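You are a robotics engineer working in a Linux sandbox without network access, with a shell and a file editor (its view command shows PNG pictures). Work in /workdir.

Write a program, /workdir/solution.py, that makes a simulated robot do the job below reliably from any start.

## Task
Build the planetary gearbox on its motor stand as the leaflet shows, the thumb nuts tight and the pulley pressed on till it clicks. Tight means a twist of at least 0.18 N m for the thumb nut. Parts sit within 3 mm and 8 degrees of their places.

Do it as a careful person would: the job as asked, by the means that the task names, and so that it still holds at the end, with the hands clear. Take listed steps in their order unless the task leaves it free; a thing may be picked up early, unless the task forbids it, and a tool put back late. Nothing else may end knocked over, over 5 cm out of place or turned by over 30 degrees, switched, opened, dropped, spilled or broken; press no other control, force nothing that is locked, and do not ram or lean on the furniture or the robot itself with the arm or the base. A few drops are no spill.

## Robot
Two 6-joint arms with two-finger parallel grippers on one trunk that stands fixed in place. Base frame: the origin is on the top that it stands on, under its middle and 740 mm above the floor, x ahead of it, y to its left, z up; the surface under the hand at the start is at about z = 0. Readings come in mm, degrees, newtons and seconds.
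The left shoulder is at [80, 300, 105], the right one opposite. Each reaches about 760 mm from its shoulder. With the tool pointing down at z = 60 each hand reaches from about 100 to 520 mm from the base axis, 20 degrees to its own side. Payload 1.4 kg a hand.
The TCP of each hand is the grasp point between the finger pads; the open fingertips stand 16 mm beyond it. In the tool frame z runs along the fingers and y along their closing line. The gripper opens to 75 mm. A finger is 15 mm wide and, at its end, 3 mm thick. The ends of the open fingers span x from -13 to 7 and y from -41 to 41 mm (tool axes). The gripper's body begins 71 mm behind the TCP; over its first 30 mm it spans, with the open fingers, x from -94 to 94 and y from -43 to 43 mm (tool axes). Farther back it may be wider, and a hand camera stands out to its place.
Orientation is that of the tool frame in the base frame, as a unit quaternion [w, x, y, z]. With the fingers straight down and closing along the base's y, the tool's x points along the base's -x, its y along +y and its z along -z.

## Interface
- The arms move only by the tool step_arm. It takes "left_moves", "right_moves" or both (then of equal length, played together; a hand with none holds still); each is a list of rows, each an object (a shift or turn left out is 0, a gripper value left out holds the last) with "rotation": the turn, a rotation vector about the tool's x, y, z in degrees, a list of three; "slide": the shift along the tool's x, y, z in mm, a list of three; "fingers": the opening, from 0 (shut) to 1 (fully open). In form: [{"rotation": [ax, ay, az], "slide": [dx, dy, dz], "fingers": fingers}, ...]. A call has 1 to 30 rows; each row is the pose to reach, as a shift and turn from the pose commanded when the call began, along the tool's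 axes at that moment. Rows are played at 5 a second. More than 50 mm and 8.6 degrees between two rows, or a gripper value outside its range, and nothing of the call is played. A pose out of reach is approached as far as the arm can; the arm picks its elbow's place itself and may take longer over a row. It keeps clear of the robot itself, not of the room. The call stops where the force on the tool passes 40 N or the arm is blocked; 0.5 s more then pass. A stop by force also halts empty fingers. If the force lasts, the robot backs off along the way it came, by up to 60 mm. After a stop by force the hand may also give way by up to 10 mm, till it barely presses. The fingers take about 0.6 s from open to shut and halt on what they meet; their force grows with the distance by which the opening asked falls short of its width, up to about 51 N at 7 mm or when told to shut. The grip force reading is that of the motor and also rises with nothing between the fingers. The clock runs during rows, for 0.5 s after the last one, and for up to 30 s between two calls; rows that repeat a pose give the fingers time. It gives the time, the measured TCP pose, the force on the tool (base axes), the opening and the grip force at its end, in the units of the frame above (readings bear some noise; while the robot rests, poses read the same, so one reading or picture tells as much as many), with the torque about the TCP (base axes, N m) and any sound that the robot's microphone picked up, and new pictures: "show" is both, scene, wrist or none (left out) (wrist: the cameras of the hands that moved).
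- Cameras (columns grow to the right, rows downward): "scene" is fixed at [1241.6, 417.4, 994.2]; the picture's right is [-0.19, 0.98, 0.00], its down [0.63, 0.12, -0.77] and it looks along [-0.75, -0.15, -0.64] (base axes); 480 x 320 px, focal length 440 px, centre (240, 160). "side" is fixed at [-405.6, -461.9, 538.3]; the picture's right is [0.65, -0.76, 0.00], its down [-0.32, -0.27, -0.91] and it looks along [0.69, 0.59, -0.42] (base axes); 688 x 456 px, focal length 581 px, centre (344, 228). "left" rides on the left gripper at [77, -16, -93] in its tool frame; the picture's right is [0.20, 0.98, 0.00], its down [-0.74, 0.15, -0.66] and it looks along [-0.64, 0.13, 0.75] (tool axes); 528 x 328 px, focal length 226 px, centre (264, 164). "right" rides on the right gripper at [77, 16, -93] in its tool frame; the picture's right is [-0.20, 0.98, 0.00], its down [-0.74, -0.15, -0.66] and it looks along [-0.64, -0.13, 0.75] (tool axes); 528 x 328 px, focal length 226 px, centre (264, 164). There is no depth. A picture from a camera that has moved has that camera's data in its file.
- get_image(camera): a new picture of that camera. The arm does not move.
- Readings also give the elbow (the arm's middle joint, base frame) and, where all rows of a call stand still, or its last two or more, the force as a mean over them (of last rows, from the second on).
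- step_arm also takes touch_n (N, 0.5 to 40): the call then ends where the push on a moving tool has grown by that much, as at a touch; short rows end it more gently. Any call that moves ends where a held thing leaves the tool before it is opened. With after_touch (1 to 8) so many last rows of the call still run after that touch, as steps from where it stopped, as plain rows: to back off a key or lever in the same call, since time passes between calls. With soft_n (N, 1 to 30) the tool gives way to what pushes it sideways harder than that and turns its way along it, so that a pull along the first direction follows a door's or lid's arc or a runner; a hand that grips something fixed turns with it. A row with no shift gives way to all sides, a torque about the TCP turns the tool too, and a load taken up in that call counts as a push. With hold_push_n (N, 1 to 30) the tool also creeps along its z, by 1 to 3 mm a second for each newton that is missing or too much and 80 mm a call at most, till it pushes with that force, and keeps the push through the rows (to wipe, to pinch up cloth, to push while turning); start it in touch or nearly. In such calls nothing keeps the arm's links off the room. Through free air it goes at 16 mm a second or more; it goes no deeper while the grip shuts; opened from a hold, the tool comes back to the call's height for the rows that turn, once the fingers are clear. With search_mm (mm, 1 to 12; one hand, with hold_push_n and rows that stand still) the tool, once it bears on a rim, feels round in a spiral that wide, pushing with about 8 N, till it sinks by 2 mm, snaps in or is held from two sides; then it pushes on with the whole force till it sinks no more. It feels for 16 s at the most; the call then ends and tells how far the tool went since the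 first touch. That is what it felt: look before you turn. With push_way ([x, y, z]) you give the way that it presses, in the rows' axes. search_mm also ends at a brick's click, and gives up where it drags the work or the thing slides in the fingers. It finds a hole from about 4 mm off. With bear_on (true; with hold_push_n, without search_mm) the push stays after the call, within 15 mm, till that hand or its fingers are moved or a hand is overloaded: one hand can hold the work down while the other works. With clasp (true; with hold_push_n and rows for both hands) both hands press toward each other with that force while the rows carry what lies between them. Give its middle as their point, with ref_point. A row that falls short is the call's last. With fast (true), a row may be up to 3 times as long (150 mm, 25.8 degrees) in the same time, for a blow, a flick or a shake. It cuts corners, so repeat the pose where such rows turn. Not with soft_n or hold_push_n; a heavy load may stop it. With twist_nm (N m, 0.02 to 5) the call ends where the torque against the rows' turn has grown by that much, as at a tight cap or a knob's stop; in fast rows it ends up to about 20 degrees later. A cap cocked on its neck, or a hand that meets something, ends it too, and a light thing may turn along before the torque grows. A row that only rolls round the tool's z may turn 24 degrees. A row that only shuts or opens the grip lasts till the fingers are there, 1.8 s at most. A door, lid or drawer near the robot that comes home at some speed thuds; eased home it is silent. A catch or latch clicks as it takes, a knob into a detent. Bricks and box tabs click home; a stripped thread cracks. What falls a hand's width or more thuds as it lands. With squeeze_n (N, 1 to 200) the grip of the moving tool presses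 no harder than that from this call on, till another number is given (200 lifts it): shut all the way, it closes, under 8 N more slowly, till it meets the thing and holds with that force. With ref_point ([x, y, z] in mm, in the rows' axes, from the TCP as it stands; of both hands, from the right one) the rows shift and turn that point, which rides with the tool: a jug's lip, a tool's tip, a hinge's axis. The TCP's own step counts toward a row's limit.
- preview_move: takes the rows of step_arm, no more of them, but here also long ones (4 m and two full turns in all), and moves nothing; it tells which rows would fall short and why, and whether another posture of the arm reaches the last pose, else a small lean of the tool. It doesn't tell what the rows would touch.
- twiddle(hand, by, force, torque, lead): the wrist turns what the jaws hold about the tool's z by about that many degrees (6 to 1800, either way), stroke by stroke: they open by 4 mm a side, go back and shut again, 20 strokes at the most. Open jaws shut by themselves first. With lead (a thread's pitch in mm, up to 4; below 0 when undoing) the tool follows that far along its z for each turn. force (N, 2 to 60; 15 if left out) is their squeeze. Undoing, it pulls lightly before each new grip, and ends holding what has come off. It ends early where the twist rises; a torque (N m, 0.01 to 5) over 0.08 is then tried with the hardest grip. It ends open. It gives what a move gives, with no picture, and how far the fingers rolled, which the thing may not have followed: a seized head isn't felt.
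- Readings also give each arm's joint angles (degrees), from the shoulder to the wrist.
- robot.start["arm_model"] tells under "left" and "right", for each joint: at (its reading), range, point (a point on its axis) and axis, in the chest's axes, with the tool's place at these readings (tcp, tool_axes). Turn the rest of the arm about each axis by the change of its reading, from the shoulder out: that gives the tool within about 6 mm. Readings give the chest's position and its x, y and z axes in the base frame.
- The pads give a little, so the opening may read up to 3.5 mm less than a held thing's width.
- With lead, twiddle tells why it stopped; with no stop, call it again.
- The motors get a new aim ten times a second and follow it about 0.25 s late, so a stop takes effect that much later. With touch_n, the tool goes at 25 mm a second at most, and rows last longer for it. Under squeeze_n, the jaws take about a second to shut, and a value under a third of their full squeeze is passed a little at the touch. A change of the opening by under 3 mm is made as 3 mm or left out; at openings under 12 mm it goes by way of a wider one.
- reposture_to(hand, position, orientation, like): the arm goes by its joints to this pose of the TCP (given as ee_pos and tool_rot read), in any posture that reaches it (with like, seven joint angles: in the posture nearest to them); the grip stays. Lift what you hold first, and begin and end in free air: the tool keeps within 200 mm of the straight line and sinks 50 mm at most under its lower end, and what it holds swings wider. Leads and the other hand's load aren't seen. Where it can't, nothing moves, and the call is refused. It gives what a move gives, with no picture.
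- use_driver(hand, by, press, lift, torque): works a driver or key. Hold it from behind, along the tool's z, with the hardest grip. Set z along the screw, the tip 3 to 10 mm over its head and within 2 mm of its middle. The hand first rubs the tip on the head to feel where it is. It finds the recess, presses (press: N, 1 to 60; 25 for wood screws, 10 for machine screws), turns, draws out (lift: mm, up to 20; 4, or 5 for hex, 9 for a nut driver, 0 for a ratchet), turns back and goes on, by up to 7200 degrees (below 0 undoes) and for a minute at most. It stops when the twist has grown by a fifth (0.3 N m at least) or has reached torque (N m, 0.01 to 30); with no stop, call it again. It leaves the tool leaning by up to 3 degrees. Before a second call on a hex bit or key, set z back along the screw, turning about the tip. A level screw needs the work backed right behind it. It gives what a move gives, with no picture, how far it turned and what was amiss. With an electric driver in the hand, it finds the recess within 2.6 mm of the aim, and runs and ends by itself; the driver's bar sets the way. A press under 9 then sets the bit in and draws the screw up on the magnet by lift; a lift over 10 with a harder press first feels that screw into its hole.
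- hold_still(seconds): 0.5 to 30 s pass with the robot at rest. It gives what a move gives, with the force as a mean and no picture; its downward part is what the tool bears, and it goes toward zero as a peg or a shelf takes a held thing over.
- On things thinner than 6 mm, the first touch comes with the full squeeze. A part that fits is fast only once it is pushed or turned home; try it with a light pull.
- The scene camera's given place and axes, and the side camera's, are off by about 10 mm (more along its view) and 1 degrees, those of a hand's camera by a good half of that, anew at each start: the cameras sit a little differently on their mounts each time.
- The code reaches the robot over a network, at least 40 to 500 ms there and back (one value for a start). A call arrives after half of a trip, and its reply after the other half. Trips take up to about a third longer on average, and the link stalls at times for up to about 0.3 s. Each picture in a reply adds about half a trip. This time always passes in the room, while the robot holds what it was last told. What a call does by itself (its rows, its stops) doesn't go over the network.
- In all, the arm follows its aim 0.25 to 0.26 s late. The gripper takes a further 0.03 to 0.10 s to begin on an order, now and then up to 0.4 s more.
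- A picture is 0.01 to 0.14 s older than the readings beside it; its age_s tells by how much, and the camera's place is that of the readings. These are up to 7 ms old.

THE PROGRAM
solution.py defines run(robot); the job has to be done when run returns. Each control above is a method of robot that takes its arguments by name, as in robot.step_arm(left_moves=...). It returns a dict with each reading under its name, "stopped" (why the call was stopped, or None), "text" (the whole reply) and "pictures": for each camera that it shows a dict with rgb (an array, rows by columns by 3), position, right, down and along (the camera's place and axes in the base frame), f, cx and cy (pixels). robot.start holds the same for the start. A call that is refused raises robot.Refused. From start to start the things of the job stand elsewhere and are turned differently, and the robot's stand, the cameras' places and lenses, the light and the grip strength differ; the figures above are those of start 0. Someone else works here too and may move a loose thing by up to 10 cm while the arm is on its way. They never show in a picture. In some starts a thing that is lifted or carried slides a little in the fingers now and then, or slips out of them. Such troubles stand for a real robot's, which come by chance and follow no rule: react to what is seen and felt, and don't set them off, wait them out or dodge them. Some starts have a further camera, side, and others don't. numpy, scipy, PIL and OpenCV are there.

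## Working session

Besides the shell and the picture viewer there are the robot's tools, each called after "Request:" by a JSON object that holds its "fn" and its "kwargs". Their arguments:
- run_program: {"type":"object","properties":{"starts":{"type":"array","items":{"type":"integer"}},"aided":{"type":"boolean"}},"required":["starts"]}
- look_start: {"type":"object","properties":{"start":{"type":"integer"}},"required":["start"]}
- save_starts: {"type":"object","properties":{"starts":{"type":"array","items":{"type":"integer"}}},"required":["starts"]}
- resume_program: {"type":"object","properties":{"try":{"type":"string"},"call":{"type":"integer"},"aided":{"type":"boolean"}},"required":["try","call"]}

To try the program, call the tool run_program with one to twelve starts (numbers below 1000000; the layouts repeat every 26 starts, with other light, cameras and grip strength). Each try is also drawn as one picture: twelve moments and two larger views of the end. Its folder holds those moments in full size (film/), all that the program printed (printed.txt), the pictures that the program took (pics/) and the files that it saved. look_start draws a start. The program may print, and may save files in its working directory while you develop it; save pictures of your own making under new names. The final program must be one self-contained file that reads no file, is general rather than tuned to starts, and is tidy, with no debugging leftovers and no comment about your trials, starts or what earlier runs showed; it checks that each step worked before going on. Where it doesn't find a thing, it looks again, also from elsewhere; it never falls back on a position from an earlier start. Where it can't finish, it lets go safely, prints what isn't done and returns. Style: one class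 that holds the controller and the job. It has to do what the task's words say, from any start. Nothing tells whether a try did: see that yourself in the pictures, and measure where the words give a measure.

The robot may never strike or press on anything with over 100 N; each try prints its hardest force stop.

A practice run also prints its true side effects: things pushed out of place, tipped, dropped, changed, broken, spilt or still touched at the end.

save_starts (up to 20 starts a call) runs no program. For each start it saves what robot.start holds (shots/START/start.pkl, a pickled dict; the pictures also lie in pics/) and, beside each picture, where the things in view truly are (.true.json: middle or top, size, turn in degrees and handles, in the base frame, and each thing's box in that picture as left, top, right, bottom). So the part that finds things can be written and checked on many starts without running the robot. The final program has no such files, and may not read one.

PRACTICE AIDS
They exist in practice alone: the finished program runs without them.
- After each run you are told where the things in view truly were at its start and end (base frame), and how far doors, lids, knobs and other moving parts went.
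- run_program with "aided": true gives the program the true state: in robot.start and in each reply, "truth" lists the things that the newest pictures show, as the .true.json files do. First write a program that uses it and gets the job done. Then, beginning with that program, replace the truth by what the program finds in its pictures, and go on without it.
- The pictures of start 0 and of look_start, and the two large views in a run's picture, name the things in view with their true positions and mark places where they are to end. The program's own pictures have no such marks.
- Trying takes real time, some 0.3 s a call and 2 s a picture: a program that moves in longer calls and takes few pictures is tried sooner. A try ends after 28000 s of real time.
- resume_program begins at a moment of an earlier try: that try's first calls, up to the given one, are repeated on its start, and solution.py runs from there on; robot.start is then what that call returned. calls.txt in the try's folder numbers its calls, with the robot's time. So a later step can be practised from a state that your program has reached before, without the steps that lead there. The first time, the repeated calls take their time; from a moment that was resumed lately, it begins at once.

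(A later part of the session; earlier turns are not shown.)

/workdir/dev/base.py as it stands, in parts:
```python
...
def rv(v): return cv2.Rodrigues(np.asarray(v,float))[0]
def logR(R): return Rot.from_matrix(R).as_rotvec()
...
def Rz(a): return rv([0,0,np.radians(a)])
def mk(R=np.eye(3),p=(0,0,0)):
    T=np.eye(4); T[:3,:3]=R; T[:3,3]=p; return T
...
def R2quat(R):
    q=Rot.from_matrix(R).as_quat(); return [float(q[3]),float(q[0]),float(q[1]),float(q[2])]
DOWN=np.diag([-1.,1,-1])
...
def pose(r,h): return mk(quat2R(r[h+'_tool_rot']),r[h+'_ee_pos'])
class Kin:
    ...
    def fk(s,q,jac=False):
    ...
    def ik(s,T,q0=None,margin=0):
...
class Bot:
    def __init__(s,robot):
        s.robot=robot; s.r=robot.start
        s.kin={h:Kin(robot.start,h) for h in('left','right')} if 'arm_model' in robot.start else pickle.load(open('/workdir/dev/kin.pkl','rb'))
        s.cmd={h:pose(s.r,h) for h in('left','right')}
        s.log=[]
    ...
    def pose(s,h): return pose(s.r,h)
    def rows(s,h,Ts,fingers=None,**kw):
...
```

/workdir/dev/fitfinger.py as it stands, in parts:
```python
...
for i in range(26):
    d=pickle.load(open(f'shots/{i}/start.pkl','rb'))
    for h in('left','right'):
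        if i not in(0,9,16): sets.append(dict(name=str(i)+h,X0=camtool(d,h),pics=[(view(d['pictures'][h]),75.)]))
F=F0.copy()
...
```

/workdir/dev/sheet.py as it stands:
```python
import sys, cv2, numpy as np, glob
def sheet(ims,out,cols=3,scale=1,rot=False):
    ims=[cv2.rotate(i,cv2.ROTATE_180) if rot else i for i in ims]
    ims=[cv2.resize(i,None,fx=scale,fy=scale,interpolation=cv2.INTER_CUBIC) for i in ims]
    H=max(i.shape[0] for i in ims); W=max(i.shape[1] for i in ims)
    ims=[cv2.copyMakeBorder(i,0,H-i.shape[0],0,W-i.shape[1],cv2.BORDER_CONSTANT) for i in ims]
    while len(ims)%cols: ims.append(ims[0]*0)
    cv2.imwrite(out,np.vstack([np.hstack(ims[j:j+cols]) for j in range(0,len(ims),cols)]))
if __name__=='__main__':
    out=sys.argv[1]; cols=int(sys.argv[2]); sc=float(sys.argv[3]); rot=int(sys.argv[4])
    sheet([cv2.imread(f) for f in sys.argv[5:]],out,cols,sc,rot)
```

View /workdir/view/a.png

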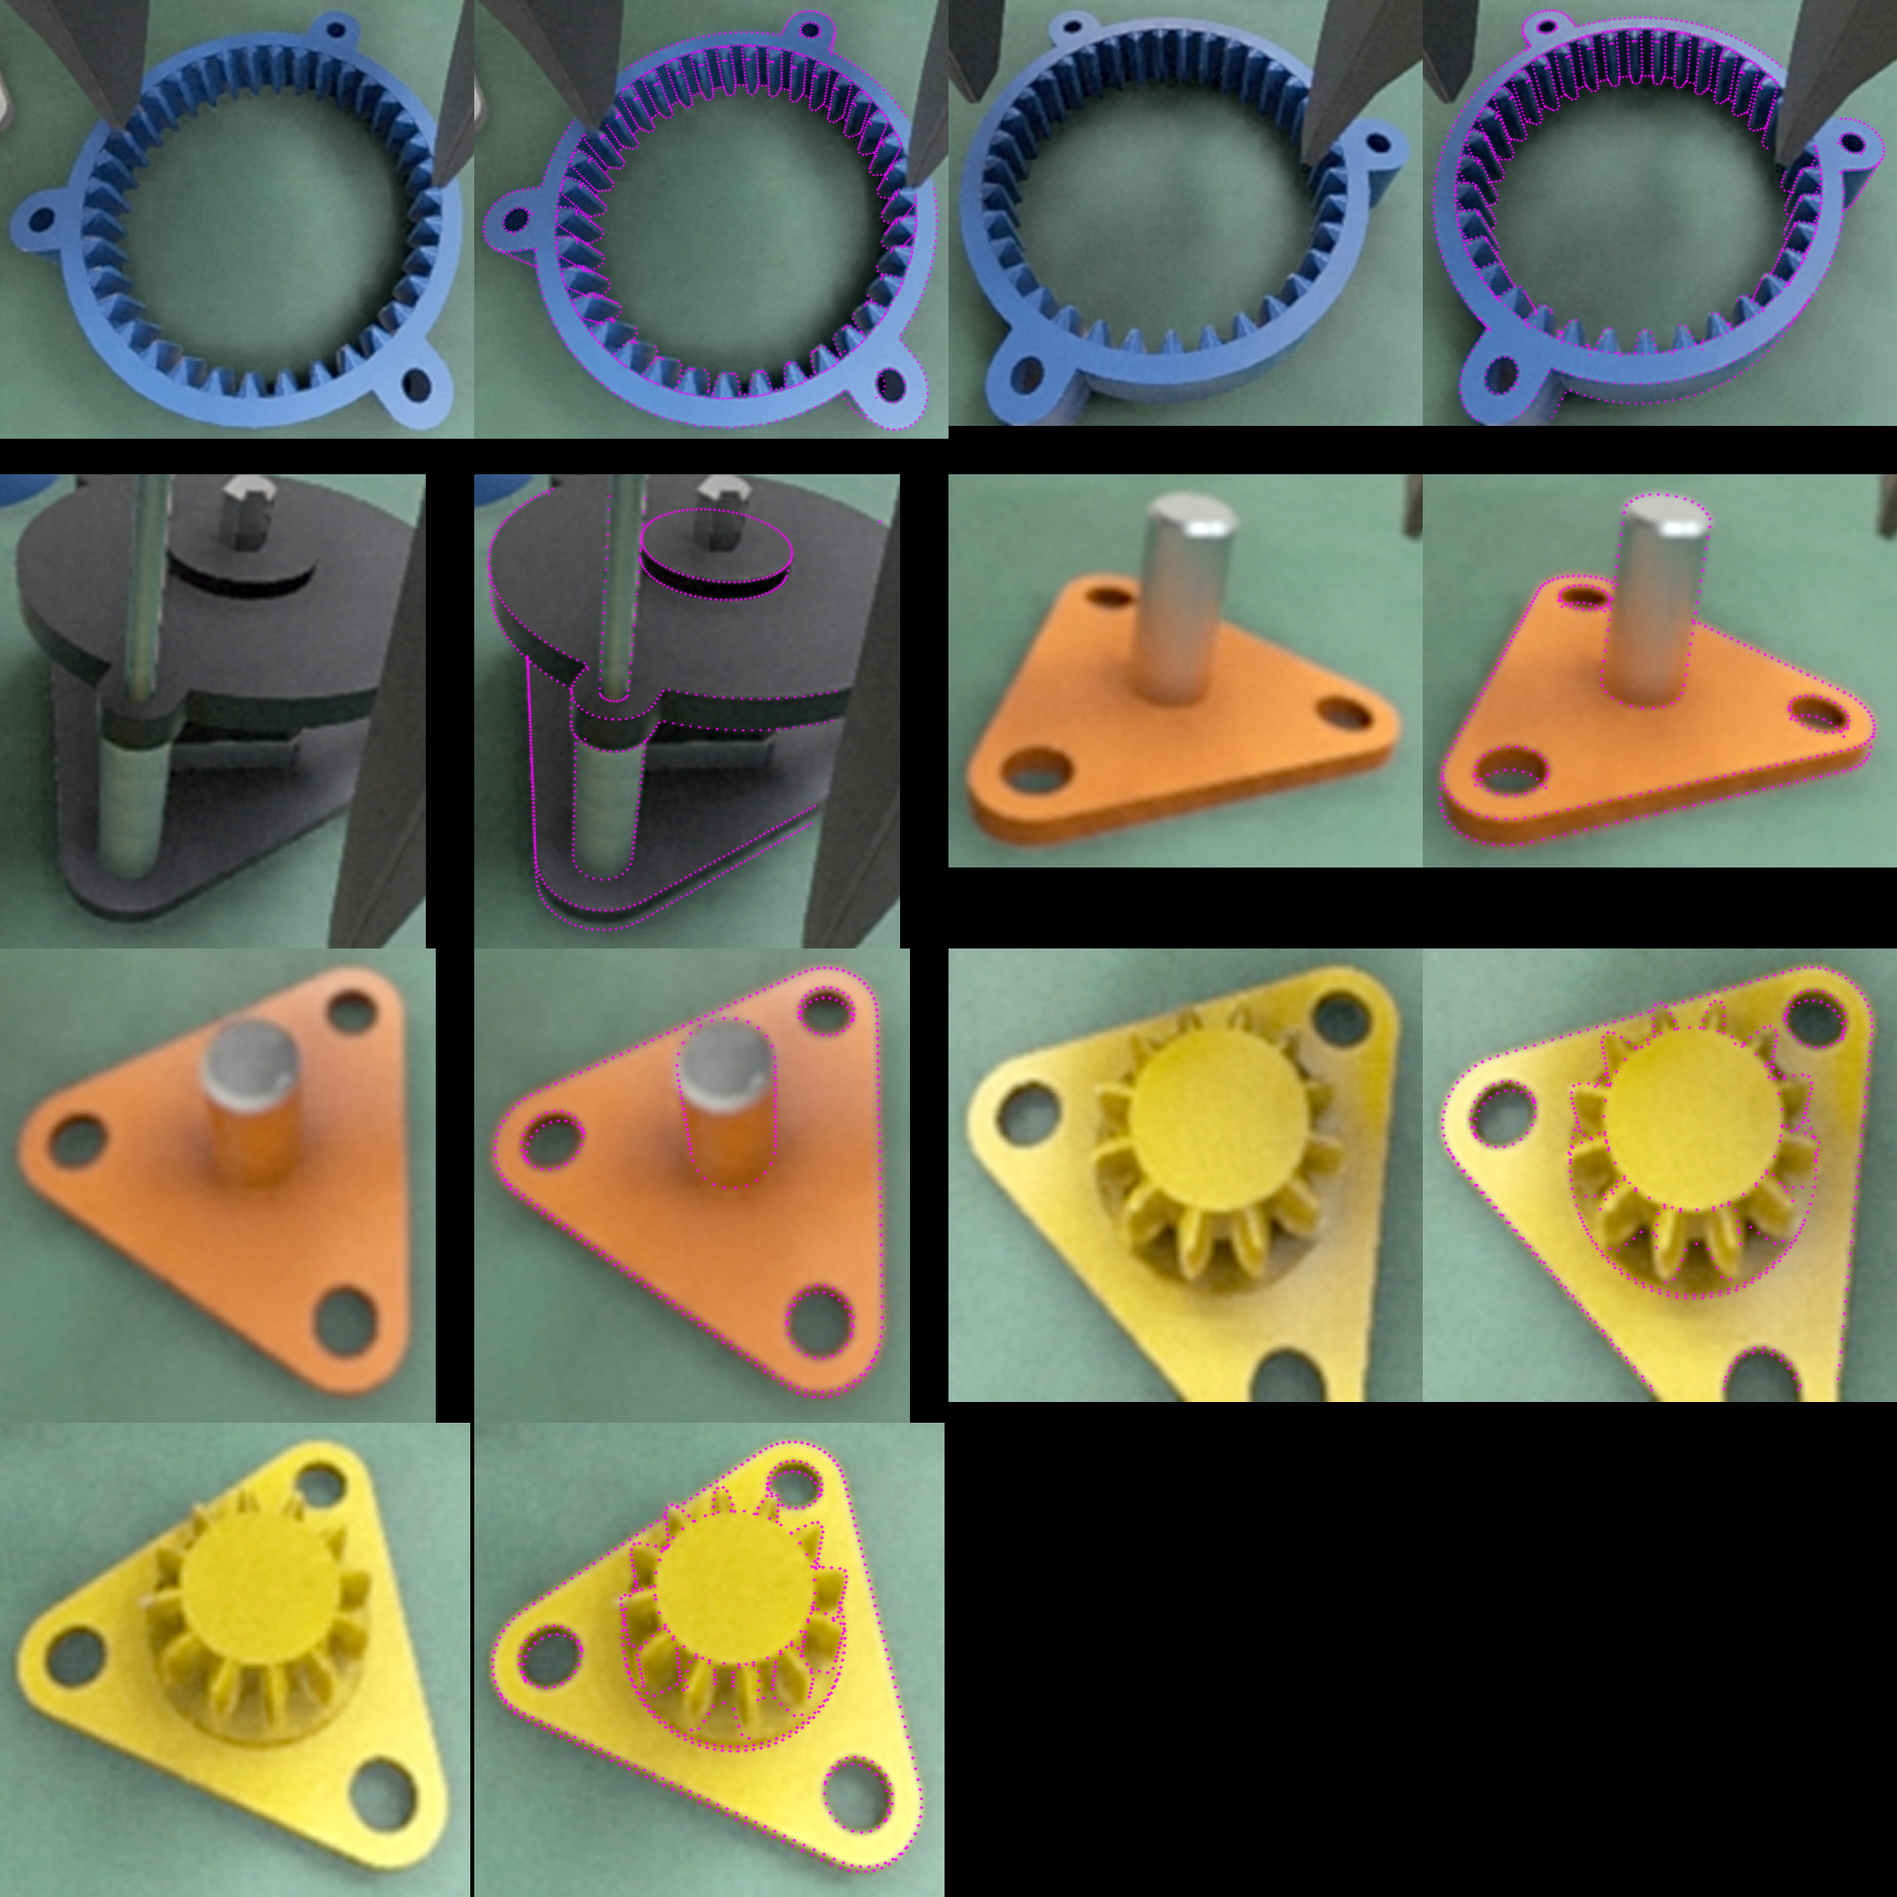

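```bash
cd /workdir; python3 - <<'E'
import sys; sys.path.insert(0,'dev')
from hand import *
D=json.load(open('dev/dims.json'))
D.update(Rs=58,Ro=53,rl=8.05,sb_r=16,sb_h=6,post=7,pl_lo=48,pl_hi=56,boss_r=17.7,boss_h=4.3,stud=2.85,ring_h=24.5,ring_in=47.9,ring_tip=43,ring_hole=3.3,Rp=30,tri_r=9.2,car_t=4.2,car_hole=18.15,pin=4.85,car_h=23,pin_ch=1.3,pl_root=12,pl_tip=17,pl_bore=5.05,sun_root=12,sun_tip=17.1,gp_t=4,gp_hole=5.05,gp_boss=17.9,gp_bh=8.5,gp_h=23.5,out_t=4,out_h=35.7,shaft=7,cov_t=5,cov_hub=21,cov_h=13,cov_floor=5,br_r=16.05,br_h=9,pu_r=20.1,pu_hub=17,pu_fl=1.5,pu_h=18,pu_bore=7.35,nut_h=13.3,ring_turn=0,pl_turn=15,sun_turn=0,hex_turn=0,gp_turn=0)
json.dump(D,open('dev/dims.json','w'))
G,TR=pickle.load(open('dev/geo2.pkl','rb'))
ids=[i for i,e in enumerate(G) if e['C'] is not None and i not in(21,27)]
Cs,parts=pickle.load(open('dev/geo3.pkl','rb'))
for i,C in zip(ids,Cs):
    e=G[i]; h=e['h']; d=pickle.load(open(f"shots/{e['st']}/start.pkl",'rb')); k=Kin(d,h)
    q=np.array(e['r'][h+'_joint angles'])[[0,1,3,4,5,6]]; T,J,_=k.fk(q,True); R=pose(e['r'],h); Tt=C@inv(e['X'])
    err=np.r_[Tt[:3,3]-R[:3,3],logR(Tt[:3,:3]@R[:3,:3].T)]
    print(i,e['st'],h[0],'q',q.round(0),'dq',np.degrees(np.linalg.solve(J,err)).round(1),'dp',err[:3].round(1),'fk',np.linalg.norm(T[:3,3]-R[:3,3]).round(1))
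E
```

```text
0 1 l q [-21.  12. 110.  71.  92. -13.] dq [-2.  -1.2  0.9 -2.2 -2.4  0.5] dp [ 3.7  1.8 -2.4] fk 0.1
1 1 l q [-34.  -1. 122.  62.  88.  40.] dq [-2.9 -1.   0.5 -1.5 -2.4 -0.5] dp [2.6 6.6 1.9] fk 0.4
2 1 l q [-16.  -6. 125.  62.  92. -62.] dq [-1.8 -1.5  0.7 -1.2 -2.5  0.7] dp [ 0.7 -0.5 -0.2] fk 0.5
3 1 l q [-29. -34. 138.  48.  86.  -9.] dq [-3.8 -1.3 -0.  -0.3 -3.8 -0.6] dp [0.6 3.1 5.1] fk 0.2
4 1 l q [ -2.  19.  90.  80.  92. -17.] dq [-1.4 -1.5  1.4 -2.1 -2.1  1.2] dp [ 1.7 -0.  -0.7] fk 0.2
5 1 l q [-20.   0. 111.  63.  85.  40.] dq [-2.5 -1.4  0.8 -1.3 -2.5  0.2] dp [1.9 5.2 4. ] fk 0.2
6 1 l q [  3.  -2. 112.  62.  88. -56.] dq [-1.2 -1.8  1.  -1.1 -2.3  1.4] dp [-1.4 -1.3  2.3] fk 0.3
7 1 l q [-11. -36. 147.  23.  84.  -1.] dq [-2.7 -2.5  0.3  0.4 -3.7  0.6] dp [-2.1  0.7  8.2] fk 0.3
8 1 l q [ 47.   5.  98.  80.  98. -10.] dq [ 0.5 -1.3  1.1 -1.6 -1.6  2.9] dp [-5.9 -7.  -1.3] fk 0.2
9 1 l q [ 32.  -4. 123.  60.  90.  36.] dq [-0.5 -1.9  1.2 -1.4 -1.7  1.9] dp [-0.7 -4.6  2. ] fk 0.3
10 1 l q [ 58.  -6. 125.  61.  90. -57.] dq [ 1.1 -1.3  0.8 -1.1 -1.5  3.7] dp [-8.5 -5.2  0.1] fk 0.2
11 1 l q [ 38. -43. 140.  43.  83.  -8.] dq [ 1.  -2.5  0.1  0.4 -0.6  2.7] dp [-7.  -4.2  6.7] fk 0.4
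12 1 l q [18.  3. 83. 88. 69. 18.] dq [-0.6 -1.9  1.4 -1.5 -1.6  1.6] dp [-1.2 -2.4  4.6] fk 0.3
13 1 l q [ 45.  -4.  90.  80. 105.  26.] dq [ 0.8 -1.4  0.7 -0.8 -1.2  3.1] dp [-6.3 -7.1  2.2] fk 0.4
14 1 l q [ 51.  -6.  95.  79. 110. -62.] dq [ 1.5 -1.3  0.7 -0.4 -1.2  4. ] dp [-10.2  -5.3  -0.6] fk 0.5
15 1 l q [ 43. -33. 123.  52. 100. -28.] dq [ 1.4 -1.8  0.2  0.1 -0.5  3.2] dp [-7.9 -5.5  4.1] fk 0.6
16 1 l q [ 25. -57. 150.  26.  76. -38.] dq [ 0.3 -3.5 -0.1  1.3 -1.1  2.1] dp [-8.8 -2.4  9.4] fk 0.4
17 1 r q [27. 50. 51. 85. 66. 22.] dq [-0.3  1.5 -2.3  1.8  1.8  3.6] dp [ 3.3 -2.9 -2.5] fk 0.2
18 1 r q [ 46.  40.  65.  75.  92. -66.] dq [ 0.1  0.8 -0.6  1.4  1.9  3.9] dp [-1.8 -7.2 -1.3] fk 0.3
19 1 r q [36. 45. 55. 80. 88. 43.] dq [-0.3  0.8 -1.   1.4  1.6  3.3] dp [ 2.4 -4.3 -2.2] fk 0.2
20 1 r q [ 39.  14. 107.  31.  86.  -7.] dq [-0.3  0.9 -0.8  1.8  1.5  3.3] dp [-0.3 -5.7 -3.8] fk 0.7
22 1 r q [ 32.  43.  60.  77.  90. -64.] dq [-0.   1.1 -1.7  1.9  1.6  4.1] dp [-2.4 -5.4  0.2] fk 0.4
23 1 r q [18. 48. 51. 80. 90. 42.] dq [-0.2  0.8 -1.2  1.2  1.2  3.4] dp [ 1.9 -2.4 -0.8] fk 0.3
24 1 r q [ 22.  12. 114.  14.  86.  -6.] dq [-0.3  0.9 -1.1  1.9  1.1  3.6] dp [-0.7 -3.1 -3.3] fk 0.4
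25 1 r q [ 22.  38.  73.  84.  95. -20.] dq [-0.3  1.4 -2.1  1.4  1.   3.4] dp [ 2.3 -1.   0.4] fk 0.5
26 1 r q [ 25.  15. 101.  63.  91. -61.] dq [-0.5  0.5 -0.5  0.9  1.1  3.4] dp [-1.8 -6.2  0.3] fk 0.3
28 1 r q [ 12. -14. 139.  14.  85.  -6.] dq [-1.   1.  -0.6  0.9  0.3  3.3] dp [-0.5 -3.9 -3.6] fk 0.2
29 1 r q [ 44.  32.  83.  80.  95. -19.] dq [-0.3  0.8 -0.5  0.6  1.8  4. ] dp [ 1.7 -3.5 -0.6] fk 0.3
30 1 r q [ 48.   9. 109.  61.  90. -60.] dq [-0.1  0.6 -0.1  1.   1.9  3.6] dp [-0.8 -8.  -0.7] fk 0.5
31 1 r q [ 28.  12. 105.  62.  90.  39.] dq [-0.6  0.9 -0.8  1.1  1.4  3.2] dp [ 3.  -4.  -1.3] fk 0.5
32 1 r q [ 34. -22. 145.  17.  85.  -6.] dq [-0.9  0.7 -0.   0.8  0.7  2.8] dp [-0.6 -5.3 -5.1] fk 0.6
33 2 l q [-14.  30.  86.  79.  96. -20.] dq [-0.2  1.9 -2.9  2.3 -1.6  0.9] dp [ 4.1 -3.5  1.8] fk 0.4
34 2 l q [-31.  11. 107.  62.  90.  38.] dq [-0.2  1.3 -1.7  1.8 -1.3  1. ] dp [ 2.6 -2.3  2.3] fk 0.3
35 2 l q [-10.   8. 111.  61.  91. -60.] dq [-0.1  1.6 -2.1  2.3 -1.4  1. ] dp [ 0.4 -3.9  0.7] fk 0.4
36 2 l q [-24. -23. 145.  20.  85.  -7.] dq [-0.1  1.3 -0.9  1.1 -1.1  1. ] dp [ 0.6 -3.6 -2.3] fk 0.3
37 2 l q [-37.  14. 109.  73.  95. -17.] dq [ 0.3  1.4 -1.9  1.7 -1.9  1.4] dp [ 6.2 -4.8  1.8] fk 0.4
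38 2 l q [-59.  -6. 125.  60.  90.  35.] dq [-0.1  1.1 -0.9  1.4 -2.1  0.9] dp [ 4.5 -4.3  1.6] fk 0.6
39 2 l q [-31.  -8. 127.  61.  90. -56.] dq [ 0.6  1.3 -1.3  1.5 -1.5  1.7] dp [ 2.7 -6.6  0.5] fk 0.2
40 2 l q [-52. -45. 138.  48.  83.  -9.] dq [ 1.3  0.4 -0.   0.9 -0.1  2.3] dp [ 2.9 -7.1 -2.9] fk 0.2
41 2 l q [-2. 14. 81. 84. 88. -7.] dq [-0.7  1.7 -2.3  2.  -1.3  0.7] dp [ 1.1 -1.   1.6] fk 0.2
42 2 l q [  5. -11. 109.  62.  85. -53.] dq [-0.8  1.4 -1.4  1.8 -1.4  0.4] dp [-1.6 -0.4 -1. ] fk 0.5
43 2 l q [-12. -29. 130.  38.  67. -29.] dq [-0.4  1.  -0.5  1.  -1.1  1. ] dp [-1.4 -1.9 -2.6] fk 0.4
44 14 l q [ 26.   7. 116.  73.  94. -16.] dq [ 0.3  0.1 -0.3 -0.4 -0.4 -3. ] dp [ 3.4 -1.4 -0.6] fk 0.2
45 14 l q [  4. -10. 129.  62.  90.  26.] dq [-0.   0.  -0.2 -0.1 -0.6 -3.5] dp [0.4 0.8 0.9] fk 0.4
46 14 l q [ 32. -12. 130.  62.  90. -46.] dq [ 0.6 -0.  -0.1 -0.  -0.2 -2.8] dp [ 1.5 -2.1  0.3] fk 0.4
47 14 l q [ 13. -35. 135.  55.  86.  -9.] dq [ 0.1 -0.2  0.1 -0.1 -0.4 -3.3] dp [0.8 0.7 0.3] fk 0.4
48 14 l q [ 4. -2. 86. 87. 77. 11.] dq [ 0.   0.1 -0.4  0.2 -0.6 -3.5] dp [0.1 0.9 1. ] fk 0.3
49 14 l q [ 31. -14. 103.  73. 111.  19.] dq [ 0.5  0.1 -0.3  0.3 -0.3 -3. ] dp [-1.1 -0.6  1. ] fk 0.2
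50 14 l q [ 42. -17. 110.  73. 120. -72.] dq [ 1.2 -0.3  0.5  0.1 -0.1 -2.3] dp [-1.5 -4.5 -1.3] fk 0.3
51 14 l q [ 26. -42. 130.  51. 101. -43.] dq [ 1.4 -0.3  0.1  0.3  0.4 -2.6] dp [-0.9 -2.5  1. ] fk 0.5
52 14 l q [ -6. -60. 151.  32.  60. -61.] dq [ 0.2 -1.4  0.2  0.5 -0.5 -3. ] dp [-1.4 -1.6  3.5] fk 0.4
53 0 r q [25. 59. 34. 84. 66. 43.] dq [-0.1  4.5 -8.1  5.6  2.8  2.6] dp [ 4.4 -5.2 -5.3] fk 0.5
54 0 r q [ 48.  58.  33.  85.  92. -62.] dq [-0.   4.2 -7.1  5.3  2.8  2.6] dp [ 2.2 -8.4 -1.5] fk 0.2
55 0 r q [34. 58. 31. 84. 88. 43.] dq [ 0.1  4.9 -9.   6.2  2.7  2.4] dp [ 2.9 -4.8 -3.3] fk 0.2
56 0 r q [ 39.  21. 101.  17.  86.  -5.] dq [-0.2  1.6 -2.3  3.3  2.5  2.3] dp [ 3.3 -6.6 -5.8] fk 0.0
```

```bash
cd /workdir; cat > dev/errfit.py <<'E'
from hand import *
G,TR=pickle.load(open('dev/geo2.pkl','rb'))
ids=[i for i,e in enumerate(G) if e['C'] is not None and i not in(21,27)]
Cs,parts=pickle.load(open('dev/geo3.pkl','rb'))
sets={}
for i,C in zip(ids,Cs):
    e=G[i]; h=e['h']; d=pickle.load(open(f"shots/{e['st']}/start.pkl",'rb')); k=Kin(d,h)
    q=np.array(e['r'][h+'_joint angles'])[[0,1,3,4,5,6]]; T,J,P=k.fk(q,True); R=pose(e['r'],h); Tt=C@inv(e['X'])
    err=np.r_[Tt[:3,3]-R[:3,3],logR(Tt[:3,:3]@R[:3,:3].T)]
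    sk=lambda p:np.array([[0,-p[2],p[1]],[p[2],0,-p[0]],[-p[1],p[0],0]])
    Bt=np.vstack([np.eye(3),np.zeros((3,3))]); Br=np.vstack([-sk(T[:3,3]-P[0]),np.eye(3)])*np.pi/180
    Tt_=np.vstack([T[:3,:3],np.zeros((3,3))]); Tr=np.vstack([np.zeros((3,3)),T[:3,:3]])*np.pi/180
    Jd=J*np.pi/180
    ms=[(1.4,(P[1]+P[2])/2,1),(1.0,(P[2]+P[3])/2,2),(0.4,P[4],3),(0.9,T[:3,3]-110*T[:3,2]-30*T[:3,0],5)]
    tau=np.array([sum(m*9.81*np.cross(c-P[j],[0,0,-1])@J[3:,j]/1000 for m,c,l in ms if l>=j) for j in range(6)])
    F=dict(off=(Jd,2),Bt=(Bt,10),Br=(Br,1),Tt=(Tt_,2),Tr=(Tr,0.5),sag=((Jd*tau)[:,1:],0.5),gain=(Jd*np.radians(q-k.at),1),len=(np.vstack([np.diff(np.vstack([P[1:4],T[:3,3]]),axis=0).T/250,np.zeros((3,3))]),2))
    sets.setdefault(e['st']+h,[]).append((err,F))
W=np.r_[[1/0.7]*3,[57.3/0.25]*3]
for s in('1left','1right','2left','14left'):
    for use in(['off'],['off','Tt'],['off','Bt'],['off','Bt','Br'],['off','Bt','sag'],['off','Bt','Tt'],['off','Bt','Tt','Tr','sag'],['off','Bt','Br','Tt','Tr','sag','gain','len']):
        A=np.vstack([np.hstack([F[u][0]*F[u][1] for u in use])*W[:,None] for _,F in sets[s]]); y=np.hstack([e*W for e,_ in sets[s]])
        H=A.T@A+np.eye(A.shape[1]); x=np.linalg.solve(H,A.T@y); r=(y-A@x).reshape(-1,6)/W
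        ev=-0.5*(((y-A@x)**2).sum()+x@x+np.linalg.slogdet(H)[1])
        sc=np.hstack([[F[u][1]]*F[u][0].shape[1] for u in use for F in [sets[s][0][1]]])
        print(s,'+'.join(use),round(ev),(r.std(0)*[1,1,1,57.3,57.3,57.3]).round(1),(x*sc).round(1) if use in(['off','Bt','sag'],['off','Bt','Tt']) else '')
E
python3 dev/errfit.py
```

```text
1left off -733 [2.4 3.9 2.4 0.3 0.2 0.1] 
1left off+Tt -588 [1.8 3.3 2.5 0.4 0.2 0.1] 
1left off+Bt -116 [1.2 1.2 0.5 0.4 0.2 0.1] 
1left off+Bt+Br -87 [1.1 0.9 0.4 0.1 0.2 0.1] 
1left off+Bt+sag -111 [0.9 1.  0.5 0.4 0.2 0.1] [-0.6  0.2 -1.1 -1.5 -2.   1.9 -9.3  3.5 -0.1  0.   0.1  0.3  0.9 -0.1]
1left off+Bt+Tt -88 [0.6 0.7 0.4 0.4 0.2 0.1] [-0.6 -0.  -0.5 -1.5 -2.   1.8 -8.8  3.4 -2.5 -1.8  0.1 -2.7]
1left off+Bt+Tt+Tr+sag -96 [0.6 0.7 0.4 0.4 0.2 0.1] 
1left off+Bt+Br+Tt+Tr+sag+gain+len -75 [0.4 0.4 0.3 0.1 0.1 0.1] 
1right off -144 [1.5 1.4 1.2 0.4 0.3 0.2] 
1right off+Tt -133 [1.1 1.3 1.3 0.4 0.3 0.2] 
1right off+Bt -108 [1.2 1.1 0.8 0.4 0.2 0.2] 
1right off+Bt+Br -99 [1.2 1.1 0.6 0.3 0.2 0.2] 
1right off+Bt+sag -94 [0.9 0.7 0.8 0.4 0.2 0.2] [ 0.4  0.1  0.2  1.1  1.5  4.2  4.5 -3.  -1.7  0.  -0.1  0.7  0.8 -0. ]
1right off+Bt+Tt -86 [0.6 0.6 0.7 0.4 0.2 0.2] [ 0.5  0.  -0.2  1.3  1.5  4.2  4.9 -3.3 -5.6 -1.4  0.2 -3.3]
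1right off+Bt+Tt+Tr+sag -86 [0.6 0.6 0.7 0.3 0.2 0.2] 
1right off+Bt+Br+Tt+Tr+sag+gain+len -78 [0.4 0.6 0.2 0.2 0.1 0.2] 
2left off -180 [1.7 2.  2.  0.2 0.3 0.2] 
2left off+Tt -164 [1.1 1.9 2.1 0.2 0.3 0.2] 
2left off+Bt -84 [1.7 0.9 0.5 0.1 0.2 0.1] 
2left off+Bt+Br -85 [1.6 0.9 0.5 0.1 0.3 0.1] 
2left off+Bt+sag -66 [0.8 0.9 0.4 0.2 0.2 0.1] [-0.8 -0.1 -1.3  1.9 -1.5  0.5  6.3 -0.6 -1.6  0.   0.2  0.5  0.8 -0. ]
2left off+Bt+Tt -52 [0.4 0.4 0.4 0.1 0.2 0.1] [-0.7 -0.2 -0.2  1.9 -1.5  0.5  6.7 -0.  -5.6 -2.  -0.  -4.4]
2left off+Bt+Tt+Tr+sag -58 [0.4 0.5 0.3 0.2 0.2 0.1] 
2left off+Bt+Br+Tt+Tr+sag+gain+len -64 [0.3 0.4 0.1 0.2 0.1 0.1] 
14left off -69 [1.7 0.8 0.8 0.2 0.2 0.1] 
14left off+Tt -47 [0.9 0.3 0.6 0.2 0.2 0.1] 
14left off+Bt -62 [1.1 0.7 1.  0.2 0.2 0.1] 
14left off+Bt+Br -59 [1.1 0.6 0.8 0.1 0.2 0.1] 
14left off+Bt+sag -61 [0.9 0.7 0.9 0.2 0.2 0.1] [ 0.2  0.2 -2.4  0.1 -0.5 -3.3 -2.6  0.3 -1.6  0.1  0.4 -0.   0.3 -0.1]
14left off+Bt+Tt -48 [0.4 0.5 0.6 0.2 0.2 0.1] [ 0.2 -0.2 -0.2  0.1 -0.5 -3.3 -0.6  0.2 -3.1 -1.9 -0.3 -2.2]
14left off+Bt+Tt+Tr+sag -55 [0.4 0.5 0.6 0.2 0.2 0.1] 
14left off+Bt+Br+Tt+Tr+sag+gain+len -58 [0.3 0.3 0.4 0.1 0.1 0. ] 
```

```bash
cd /workdir; python3 - <<'E'
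import sys; sys.path.insert(0,'dev')
from hand import *
from sheet import sheet
ims=[]
for i in range(26):
    d=pickle.load(open(f'shots/{i}/start.pkl','rb')); im=d['pictures']['scene']['rgb'][:,:,::-1].copy()
    cv2.putText(im,str(i),(5,30),0,1,(0,0,255),2); ims.append(im)
sheet(ims,'view/a.png',5,0.82,0)
E
```

```text
(no output)
```

View /workdir/view/a.png

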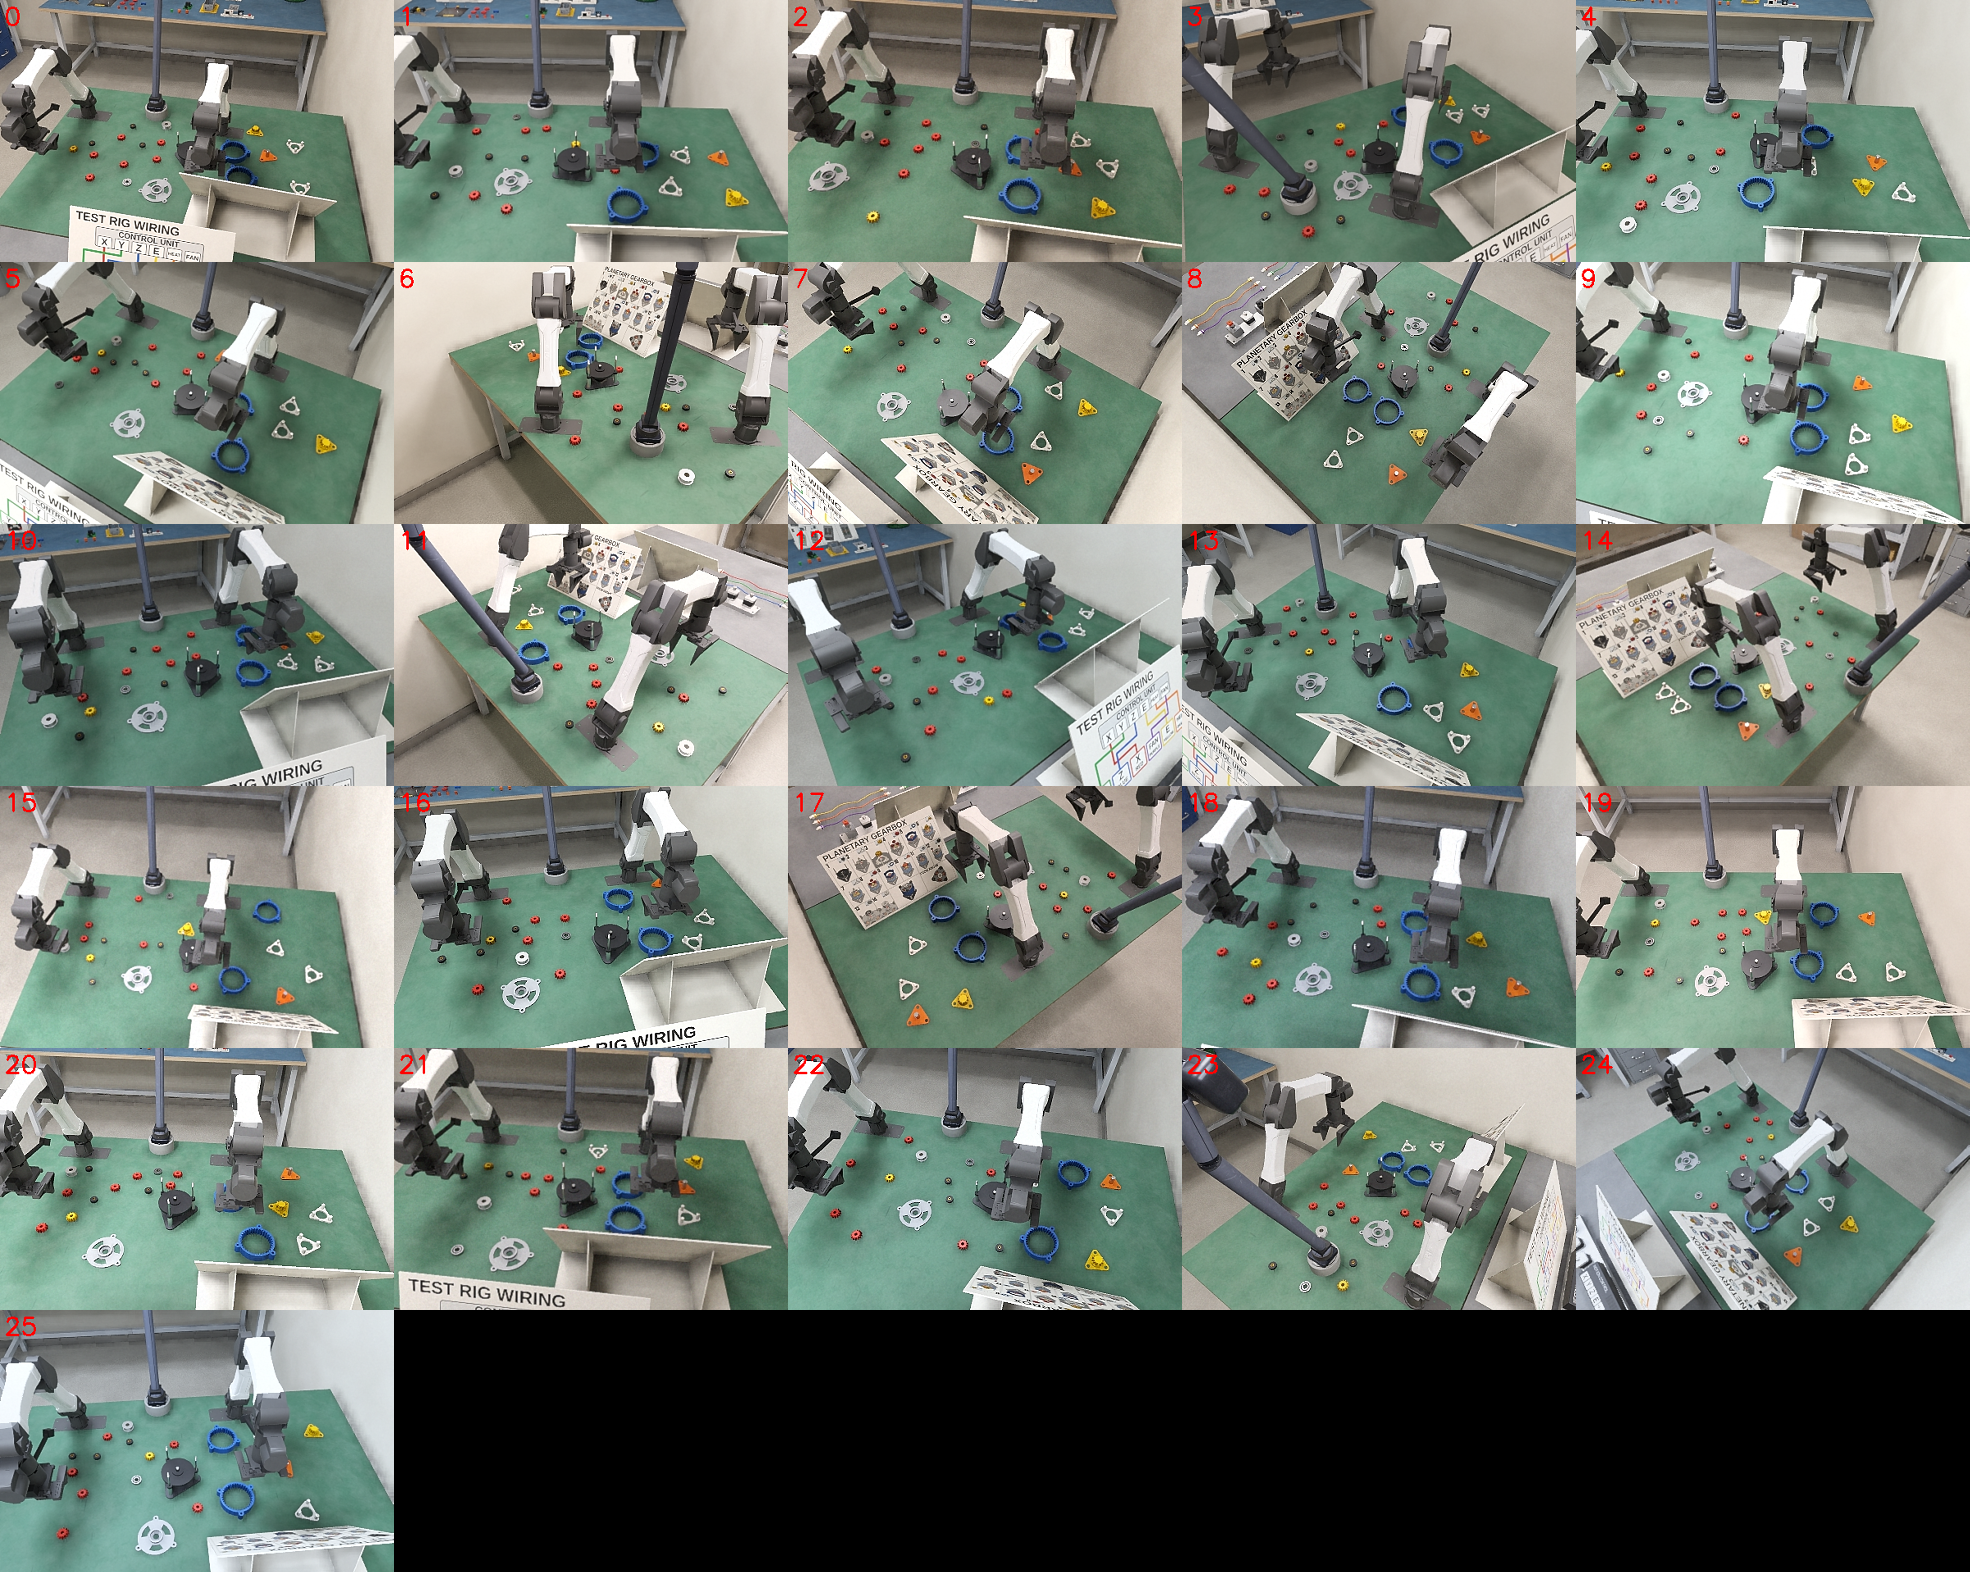

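```bash
cd /workdir; cat > solution.py <<'E'
import sys; sys.path.insert(0,'/workdir/dev')
from base import *
def run(robot):
    b=Bot(robot); h='right'; k=b.kin[h]; rng=np.random.default_rng(0)
    T0=mk(Rz(25)@DOWN,[340,-250,130]); q0,_=k.ik(T0)
    b.r=robot.reposture_to(hand=h,position=[float(x) for x in T0[:3,3]],orientation=R2quat(T0[:3,:3])); b.cmd[h]=T0
    def q(): return k.ik(b.pose(h),b.q(h))[0]
    D=np.array([.3,.8,.5,.6,.75,.45]); S=np.array([1,1,-1,1,1,1.]); rec={}
    def target(T,size): return k.ik(mk(rv(rng.normal(size=3)*0.004)@T[:3,:3],T[:3,3]+rng.normal(size=3)*size+0.2*(T0[:3,3]-T[:3,3])),q0)[0]
    t0=time.time(); s0=b.r['time_s']
    for name,amp,n,per in [('a',1.5,12,1),('b',2.5,12,1),('c',4,12,1),('d',1.5,16,2),('e',2.5,16,2),('f',2.5,24,1),('g',1.5,30,2)]:
        for i in range(12):
            qa=q(); qt=target(b.pose(h),1.5)
            b.rows(h,[k.fk(qt+S*D*amp*(1-(j+1)/n)*(-1)**(j//per)) for j in range(n)])
            rec.setdefault(name,[]).append((qa,qt,q(),b.pose(h),k.fk(qt)))
    print('real',time.time()-t0,'sim',b.r['time_s']-s0)
    for name,n in[('ff1',1),('ff4',4)]:
        for i in range(40):
            qa=q(); qt=target(b.pose(h),1.5); qc=qt+D*np.sign(qt-qa)
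            b.rows(h,[k.fk(qc-(qt-qa)*(1-(j+1)/n)) for j in range(n)])
            rec.setdefault(name,[]).append((qa,qt,q(),b.pose(h),k.fk(qt)))
    print('real',time.time()-t0,'sim',b.r['time_s']-s0)
    pickle.dump(rec,open('rec.pkl','wb'))
    for n,L in rec.items():
        e=np.array([x[2]-x[1] for x in L]); p=np.array([x[3][:3,3]-x[4][:3,3] for x in L]); print(n,e.mean(0),e.std(0),p.mean(0),p.std(0))
E
```

```text
(no output)
```

Request:
{"fn": "run_program", "kwargs": {"starts": [4,5]}}

```text
start 4: the program ran to its end; ended at 439 s after 165 calls; force stops 0; side effects: none; picture: runs/010_start4/film.png
truly, at the start (base frame, mm): gearbox motor stand middle [251.0, 210.0, 61.0], turned 40.0 degrees; planet carrier middle [412.0, 671.0, 12.0], turned 51.0 degrees; sun gear middle [358.0, -307.0, 7.0], turned -28.0 degrees; planet gear middle [397.0, -142.0, 7.0], turned 147.0 degrees; planet gear middle [265.0, 60.0, 7.0], turned 4.0 degrees; planet gear middle [499.0, -141.0, 7.0], turned -55.0 degrees; ring gear middle [439.0, 205.0, 12.0], turned -165.0 degrees; geared carrier plate middle [389.0, 544.0, 12.0], turned -6.0 degrees; planet carrier middle [319.0, 375.0, 12.0], turned 31.0 degrees; planet gear middle [63.0, 87.0, 7.0], turned -85.0 degrees; planet gear middle [305.0, -232.0, 7.0], turned -131.0 degrees; planet gear middle [164.0, -260.0, 7.0], turned -61.0 degrees; ring gear middle [170.0, 407.0, 12.0], turned -90.0 degrees; output plate middle [271.0, 600.0, 18.0], turned -138.0 degrees; gearbox cover middle [457.0, -23.0, 7.0], turned -6.0 degrees; ball bearing middle [345.0, 51.0, 5.0], turned -62.0 degrees
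truly, at the end (base frame, mm): gearbox motor stand middle [251.0, 210.0, 61.0], turned 40.0 degrees; planet carrier middle [412.0, 671.0, 12.0], turned 51.0 degrees; sun gear middle [358.0, -307.0, 7.0], turned -28.0 degrees; planet gear middle [397.0, -142.0, 7.0], turned 147.0 degrees; planet gear middle [265.0, 60.0, 7.0], turned 4.0 degrees; planet gear middle [499.0, -141.0, 7.0], turned -55.0 degrees; ring gear middle [439.0, 205.0, 12.0], turned -165.0 degrees; geared carrier plate middle [389.0, 544.0, 12.0], turned -6.0 degrees; planet carrier middle [319.0, 375.0, 12.0], turned 31.0 degrees; planet gear middle [63.0, 87.0, 7.0], turned -85.0 degrees; planet gear middle [305.0, -232.0, 7.0], turned -131.0 degrees; planet gear middle [164.0, -260.0, 7.0], turned -61.0 degrees; ring gear middle [170.0, 407.0, 12.0], turned -90.0 degrees; output plate middle [271.0, 600.0, 18.0], turned -138.0 degrees; gearbox cover middle [457.0, -23.0, 7.0], turned -6.0 degrees; ball bearing middle [345.0, 51.0, 5.0], turned -62.0 degrees
right hand out of reach, approached as far as the arm can row 1 (row 1: joint 4 at its end (1 is at the shoulder); short by 4.0 mm and 1.0 degrees)
right hand out of reach, approached as far as the arm can row 1 (row 1: joint 4 at its end (1 is at the shoulder); short by 4.0 mm and 2.0 degrees)
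right hand out of reach, approached as far as the arm can row 1 (row 1: joint 4 at its end (1 is at the shoulder); short by 5.0 mm and 3.0 degrees)
right hand out of reach, approached as far as the arm can row 1 (row 1: joint 4 at its end (1 is at the shoulder); short by 1.0 mm and 3.0 degrees)
right hand out of reach, approached as far as the arm can row 1 (row 1: joint 4 at its end (1 is at the shoulder); short by 5.0 mm and 2.0 degrees)
right hand out of reach, approached as far as the arm can row 1 (row 1: joint 4 at its end (1 is at the shoulder); short by 4.0 mm and 3.0 degrees)
real 136.89421606063843 sim 336.6
real 186.27738857269287 sim 438.3
a [ 0.05  0.16 -0.02  0.04  0.01 -0.02] [0.08 0.12 0.16 0.13 0.08 0.12] [-0.05  0.18 -0.62] [0.46 0.43 0.47]
b [ 0.05  0.13  0.09 -0.    0.02 -0.04] [0.07 0.12 0.15 0.11 0.08 0.13] [-0.28  0.09 -0.88] [0.48 0.35 0.33]
c [ 0.04  0.14  0.06 -0.08  0.05 -0.02] [0.06 0.11 0.13 0.09 0.09 0.12] [ 0.12  0.04 -0.91] [0.42 0.36 0.37]
d [ 0.08 -0.05  0.39 -0.15  0.09 -0.05] [0.08 0.28 0.39 0.18 0.13 0.13] [-0.91 -0.07 -1.11] [1.5  0.83 0.31]
e [ 0.16 -0.39  1.5  -0.47  0.7   0.23] [0.2  0.42 0.72 0.19 0.34 0.28] [-3.89 -2.09 -2.86] [2.65 0.65 1.3 ]
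f [ 0.58 -0.67  3.21 -0.7   1.14  0.52] [0.11 0.21 0.38 0.08 0.18 0.16] [-9.76 -3.62 -4.98] [1.59 0.38 0.76]
g [ 0.67 -0.36  3.61 -0.6   0.84  0.61] [0.06 0.08 0.08 0.13 0.13 0.1 ] [-11.66  -4.4   -5.34] [0.46 0.21 0.43]
ff1 [ 0.49 -0.13  3.26 -0.48  0.46  0.42] [0.25 0.19 0.32 0.12 0.32 0.33] [-9.99 -5.46 -3.92] [1.52 1.39 1.14]
ff4 [ 0.71 -0.27  2.44 -0.17  0.05  0.7 ] [0.21 0.34 0.67 0.33 0.51 0.58] [-7.36 -3.89 -0.45] [1.74 1.37 1.85]

start 5: the program ran to its end; ended at 489 s after 165 calls; force stops 0; side effects: none; picture: runs/010_start5/film.png
truly, at the start (base frame, mm): gearbox motor stand middle [350.0, 149.0, 61.0], turned -93.0 degrees; planet carrier middle [299.0, 470.0, 12.0], turned 81.0 degrees; sun gear middle [310.0, -295.0, 7.0], turned -133.0 degrees; planet gear middle [335.0, -21.0, 7.0], turned 60.0 degrees; planet gear middle [380.0, -363.0, 7.0], turned 124.0 degrees; planet gear middle [396.0, -259.0, 7.0], turned -7.0 degrees; ring gear middle [457.0, 352.0, 12.0], turned 0.0 degrees; geared carrier plate middle [276.0, 608.0, 12.0], turned 104.0 degrees; planet carrier middle [181.0, 455.0, 12.0], turned -175.0 degrees; planet gear middle [128.0, 61.0, 7.0], turned 90.0 degrees; planet gear middle [229.0, 54.0, 7.0], turned -43.0 degrees; planet gear middle [184.0, -134.0, 7.0], turned -27.0 degrees; ring gear middle [283.0, 291.0, 12.0], turned -90.0 degrees; output plate middle [87.0, 151.0, 18.0], turned 82.0 degrees; gearbox cover middle [524.0, -13.0, 7.0], turned 123.0 degrees; ball bearing middle [512.0, -334.0, 5.0], turned 37.0 degrees
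truly, at the end (base frame, mm): gearbox motor stand middle [350.0, 149.0, 61.0], turned -93.0 degrees; planet carrier middle [299.0, 470.0, 12.0], turned 81.0 degrees; sun gear middle [310.0, -295.0, 7.0], turned -133.0 degrees; planet gear middle [335.0, -21.0, 7.0], turned 60.0 degrees; planet gear middle [380.0, -363.0, 7.0], turned 124.0 degrees; planet gear middle [396.0, -259.0, 7.0], turned -7.0 degrees; ring gear middle [457.0, 352.0, 12.0], turned 0.0 degrees; geared carrier plate middle [276.0, 608.0, 12.0], turned 104.0 degrees; planet carrier middle [181.0, 455.0, 12.0], turned -175.0 degrees; planet gear middle [128.0, 61.0, 7.0], turned 90.0 degrees; planet gear middle [229.0, 54.0, 7.0], turned -43.0 degrees; planet gear middle [184.0, -134.0, 7.0], turned -27.0 degrees; ring gear middle [283.0, 291.0, 12.0], turned -90.0 degrees; output plate middle [87.0, 151.0, 18.0], turned 82.0 degrees; gearbox cover middle [524.0, -13.0, 7.0], turned 123.0 degrees; ball bearing middle [512.0, -334.0, 5.0], turned 37.0 degrees
right hand out of reach, approached as far as the arm can row 1 (row 1: joint 4 at its end (1 is at the shoulder); short by 4.0 mm and 2.0 degrees)
right hand out of reach, approached as far as the arm can row 1 (row 1: joint 4 at its end (1 is at the shoulder); short by 5.0 mm and 2.0 degrees)
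right hand out of reach, approached as far as the arm can row 1 (row 1: joint 4 at its end (1 is at the shoulder); short by 3.0 mm and 4.0 degrees)
right hand out of reach, approached as far as the arm can row 1 (row 1: joint 4 at its end (1 is at the shoulder); short by 5.0 mm and 3.0 degrees)
right hand out of reach, approached as far as the arm can row 1 (row 1: joint 4 at its end (1 is at the shoulder); short by 4.0 mm and 3.0 degrees)
real 143.40595650672913 sim 363.3
real 198.02703285217285 sim 487.90000000000003
a [ 0.04  0.09  0.05 -0.03  0.02  0.01] [0.09 0.11 0.14 0.08 0.09 0.11] [-0.05  0.14 -0.58] [0.49 0.48 0.45]
b [0.07 0.16 0.06 0.   0.08 0.01] [0.06 0.13 0.15 0.09 0.05 0.12] [-0.18  0.1  -0.89] [0.4  0.31 0.41]
c [ 0.06  0.11  0.07 -0.08  0.02  0.01] [0.05 0.12 0.1  0.08 0.08 0.07] [ 0.04  0.24 -0.84] [0.33 0.32 0.37]
d [ 0.05  0.12  0.13 -0.13  0.02  0.03] [0.07 0.12 0.14 0.1  0.07 0.1 ] [-0.01  0.21 -1.15] [0.37 0.34 0.38]
e [ 0.08  0.05  0.66 -0.34  0.41  0.23] [0.16 0.56 0.8  0.3  0.26 0.24] [-1.11 -0.88 -2.48] [2.41 0.7  1.19]
f [ 0.37 -0.87  2.27 -0.66  0.56  0.24] [0.1  0.23 0.52 0.09 0.18 0.11] [-6.57 -1.58 -3.02] [2.19 0.36 0.59]
g [ 0.51 -0.89  2.97 -0.7   0.5   0.21] [0.05 0.12 0.07 0.07 0.07 0.09] [-9.33 -2.25 -4.12] [0.26 0.25 0.28]
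ff1 [ 0.38 -0.62  2.78 -0.46  0.24  0.16] [0.2  0.27 0.36 0.14 0.33 0.15] [-9.16 -3.18 -3.71] [1.41 1.4  0.94]
ff4 [ 0.47 -0.3   3.02 -0.2   0.11  0.19] [0.19 0.15 0.18 0.05 0.26 0.22] [-10.25  -4.85  -3.23] [1.05 0.99 0.88]
```

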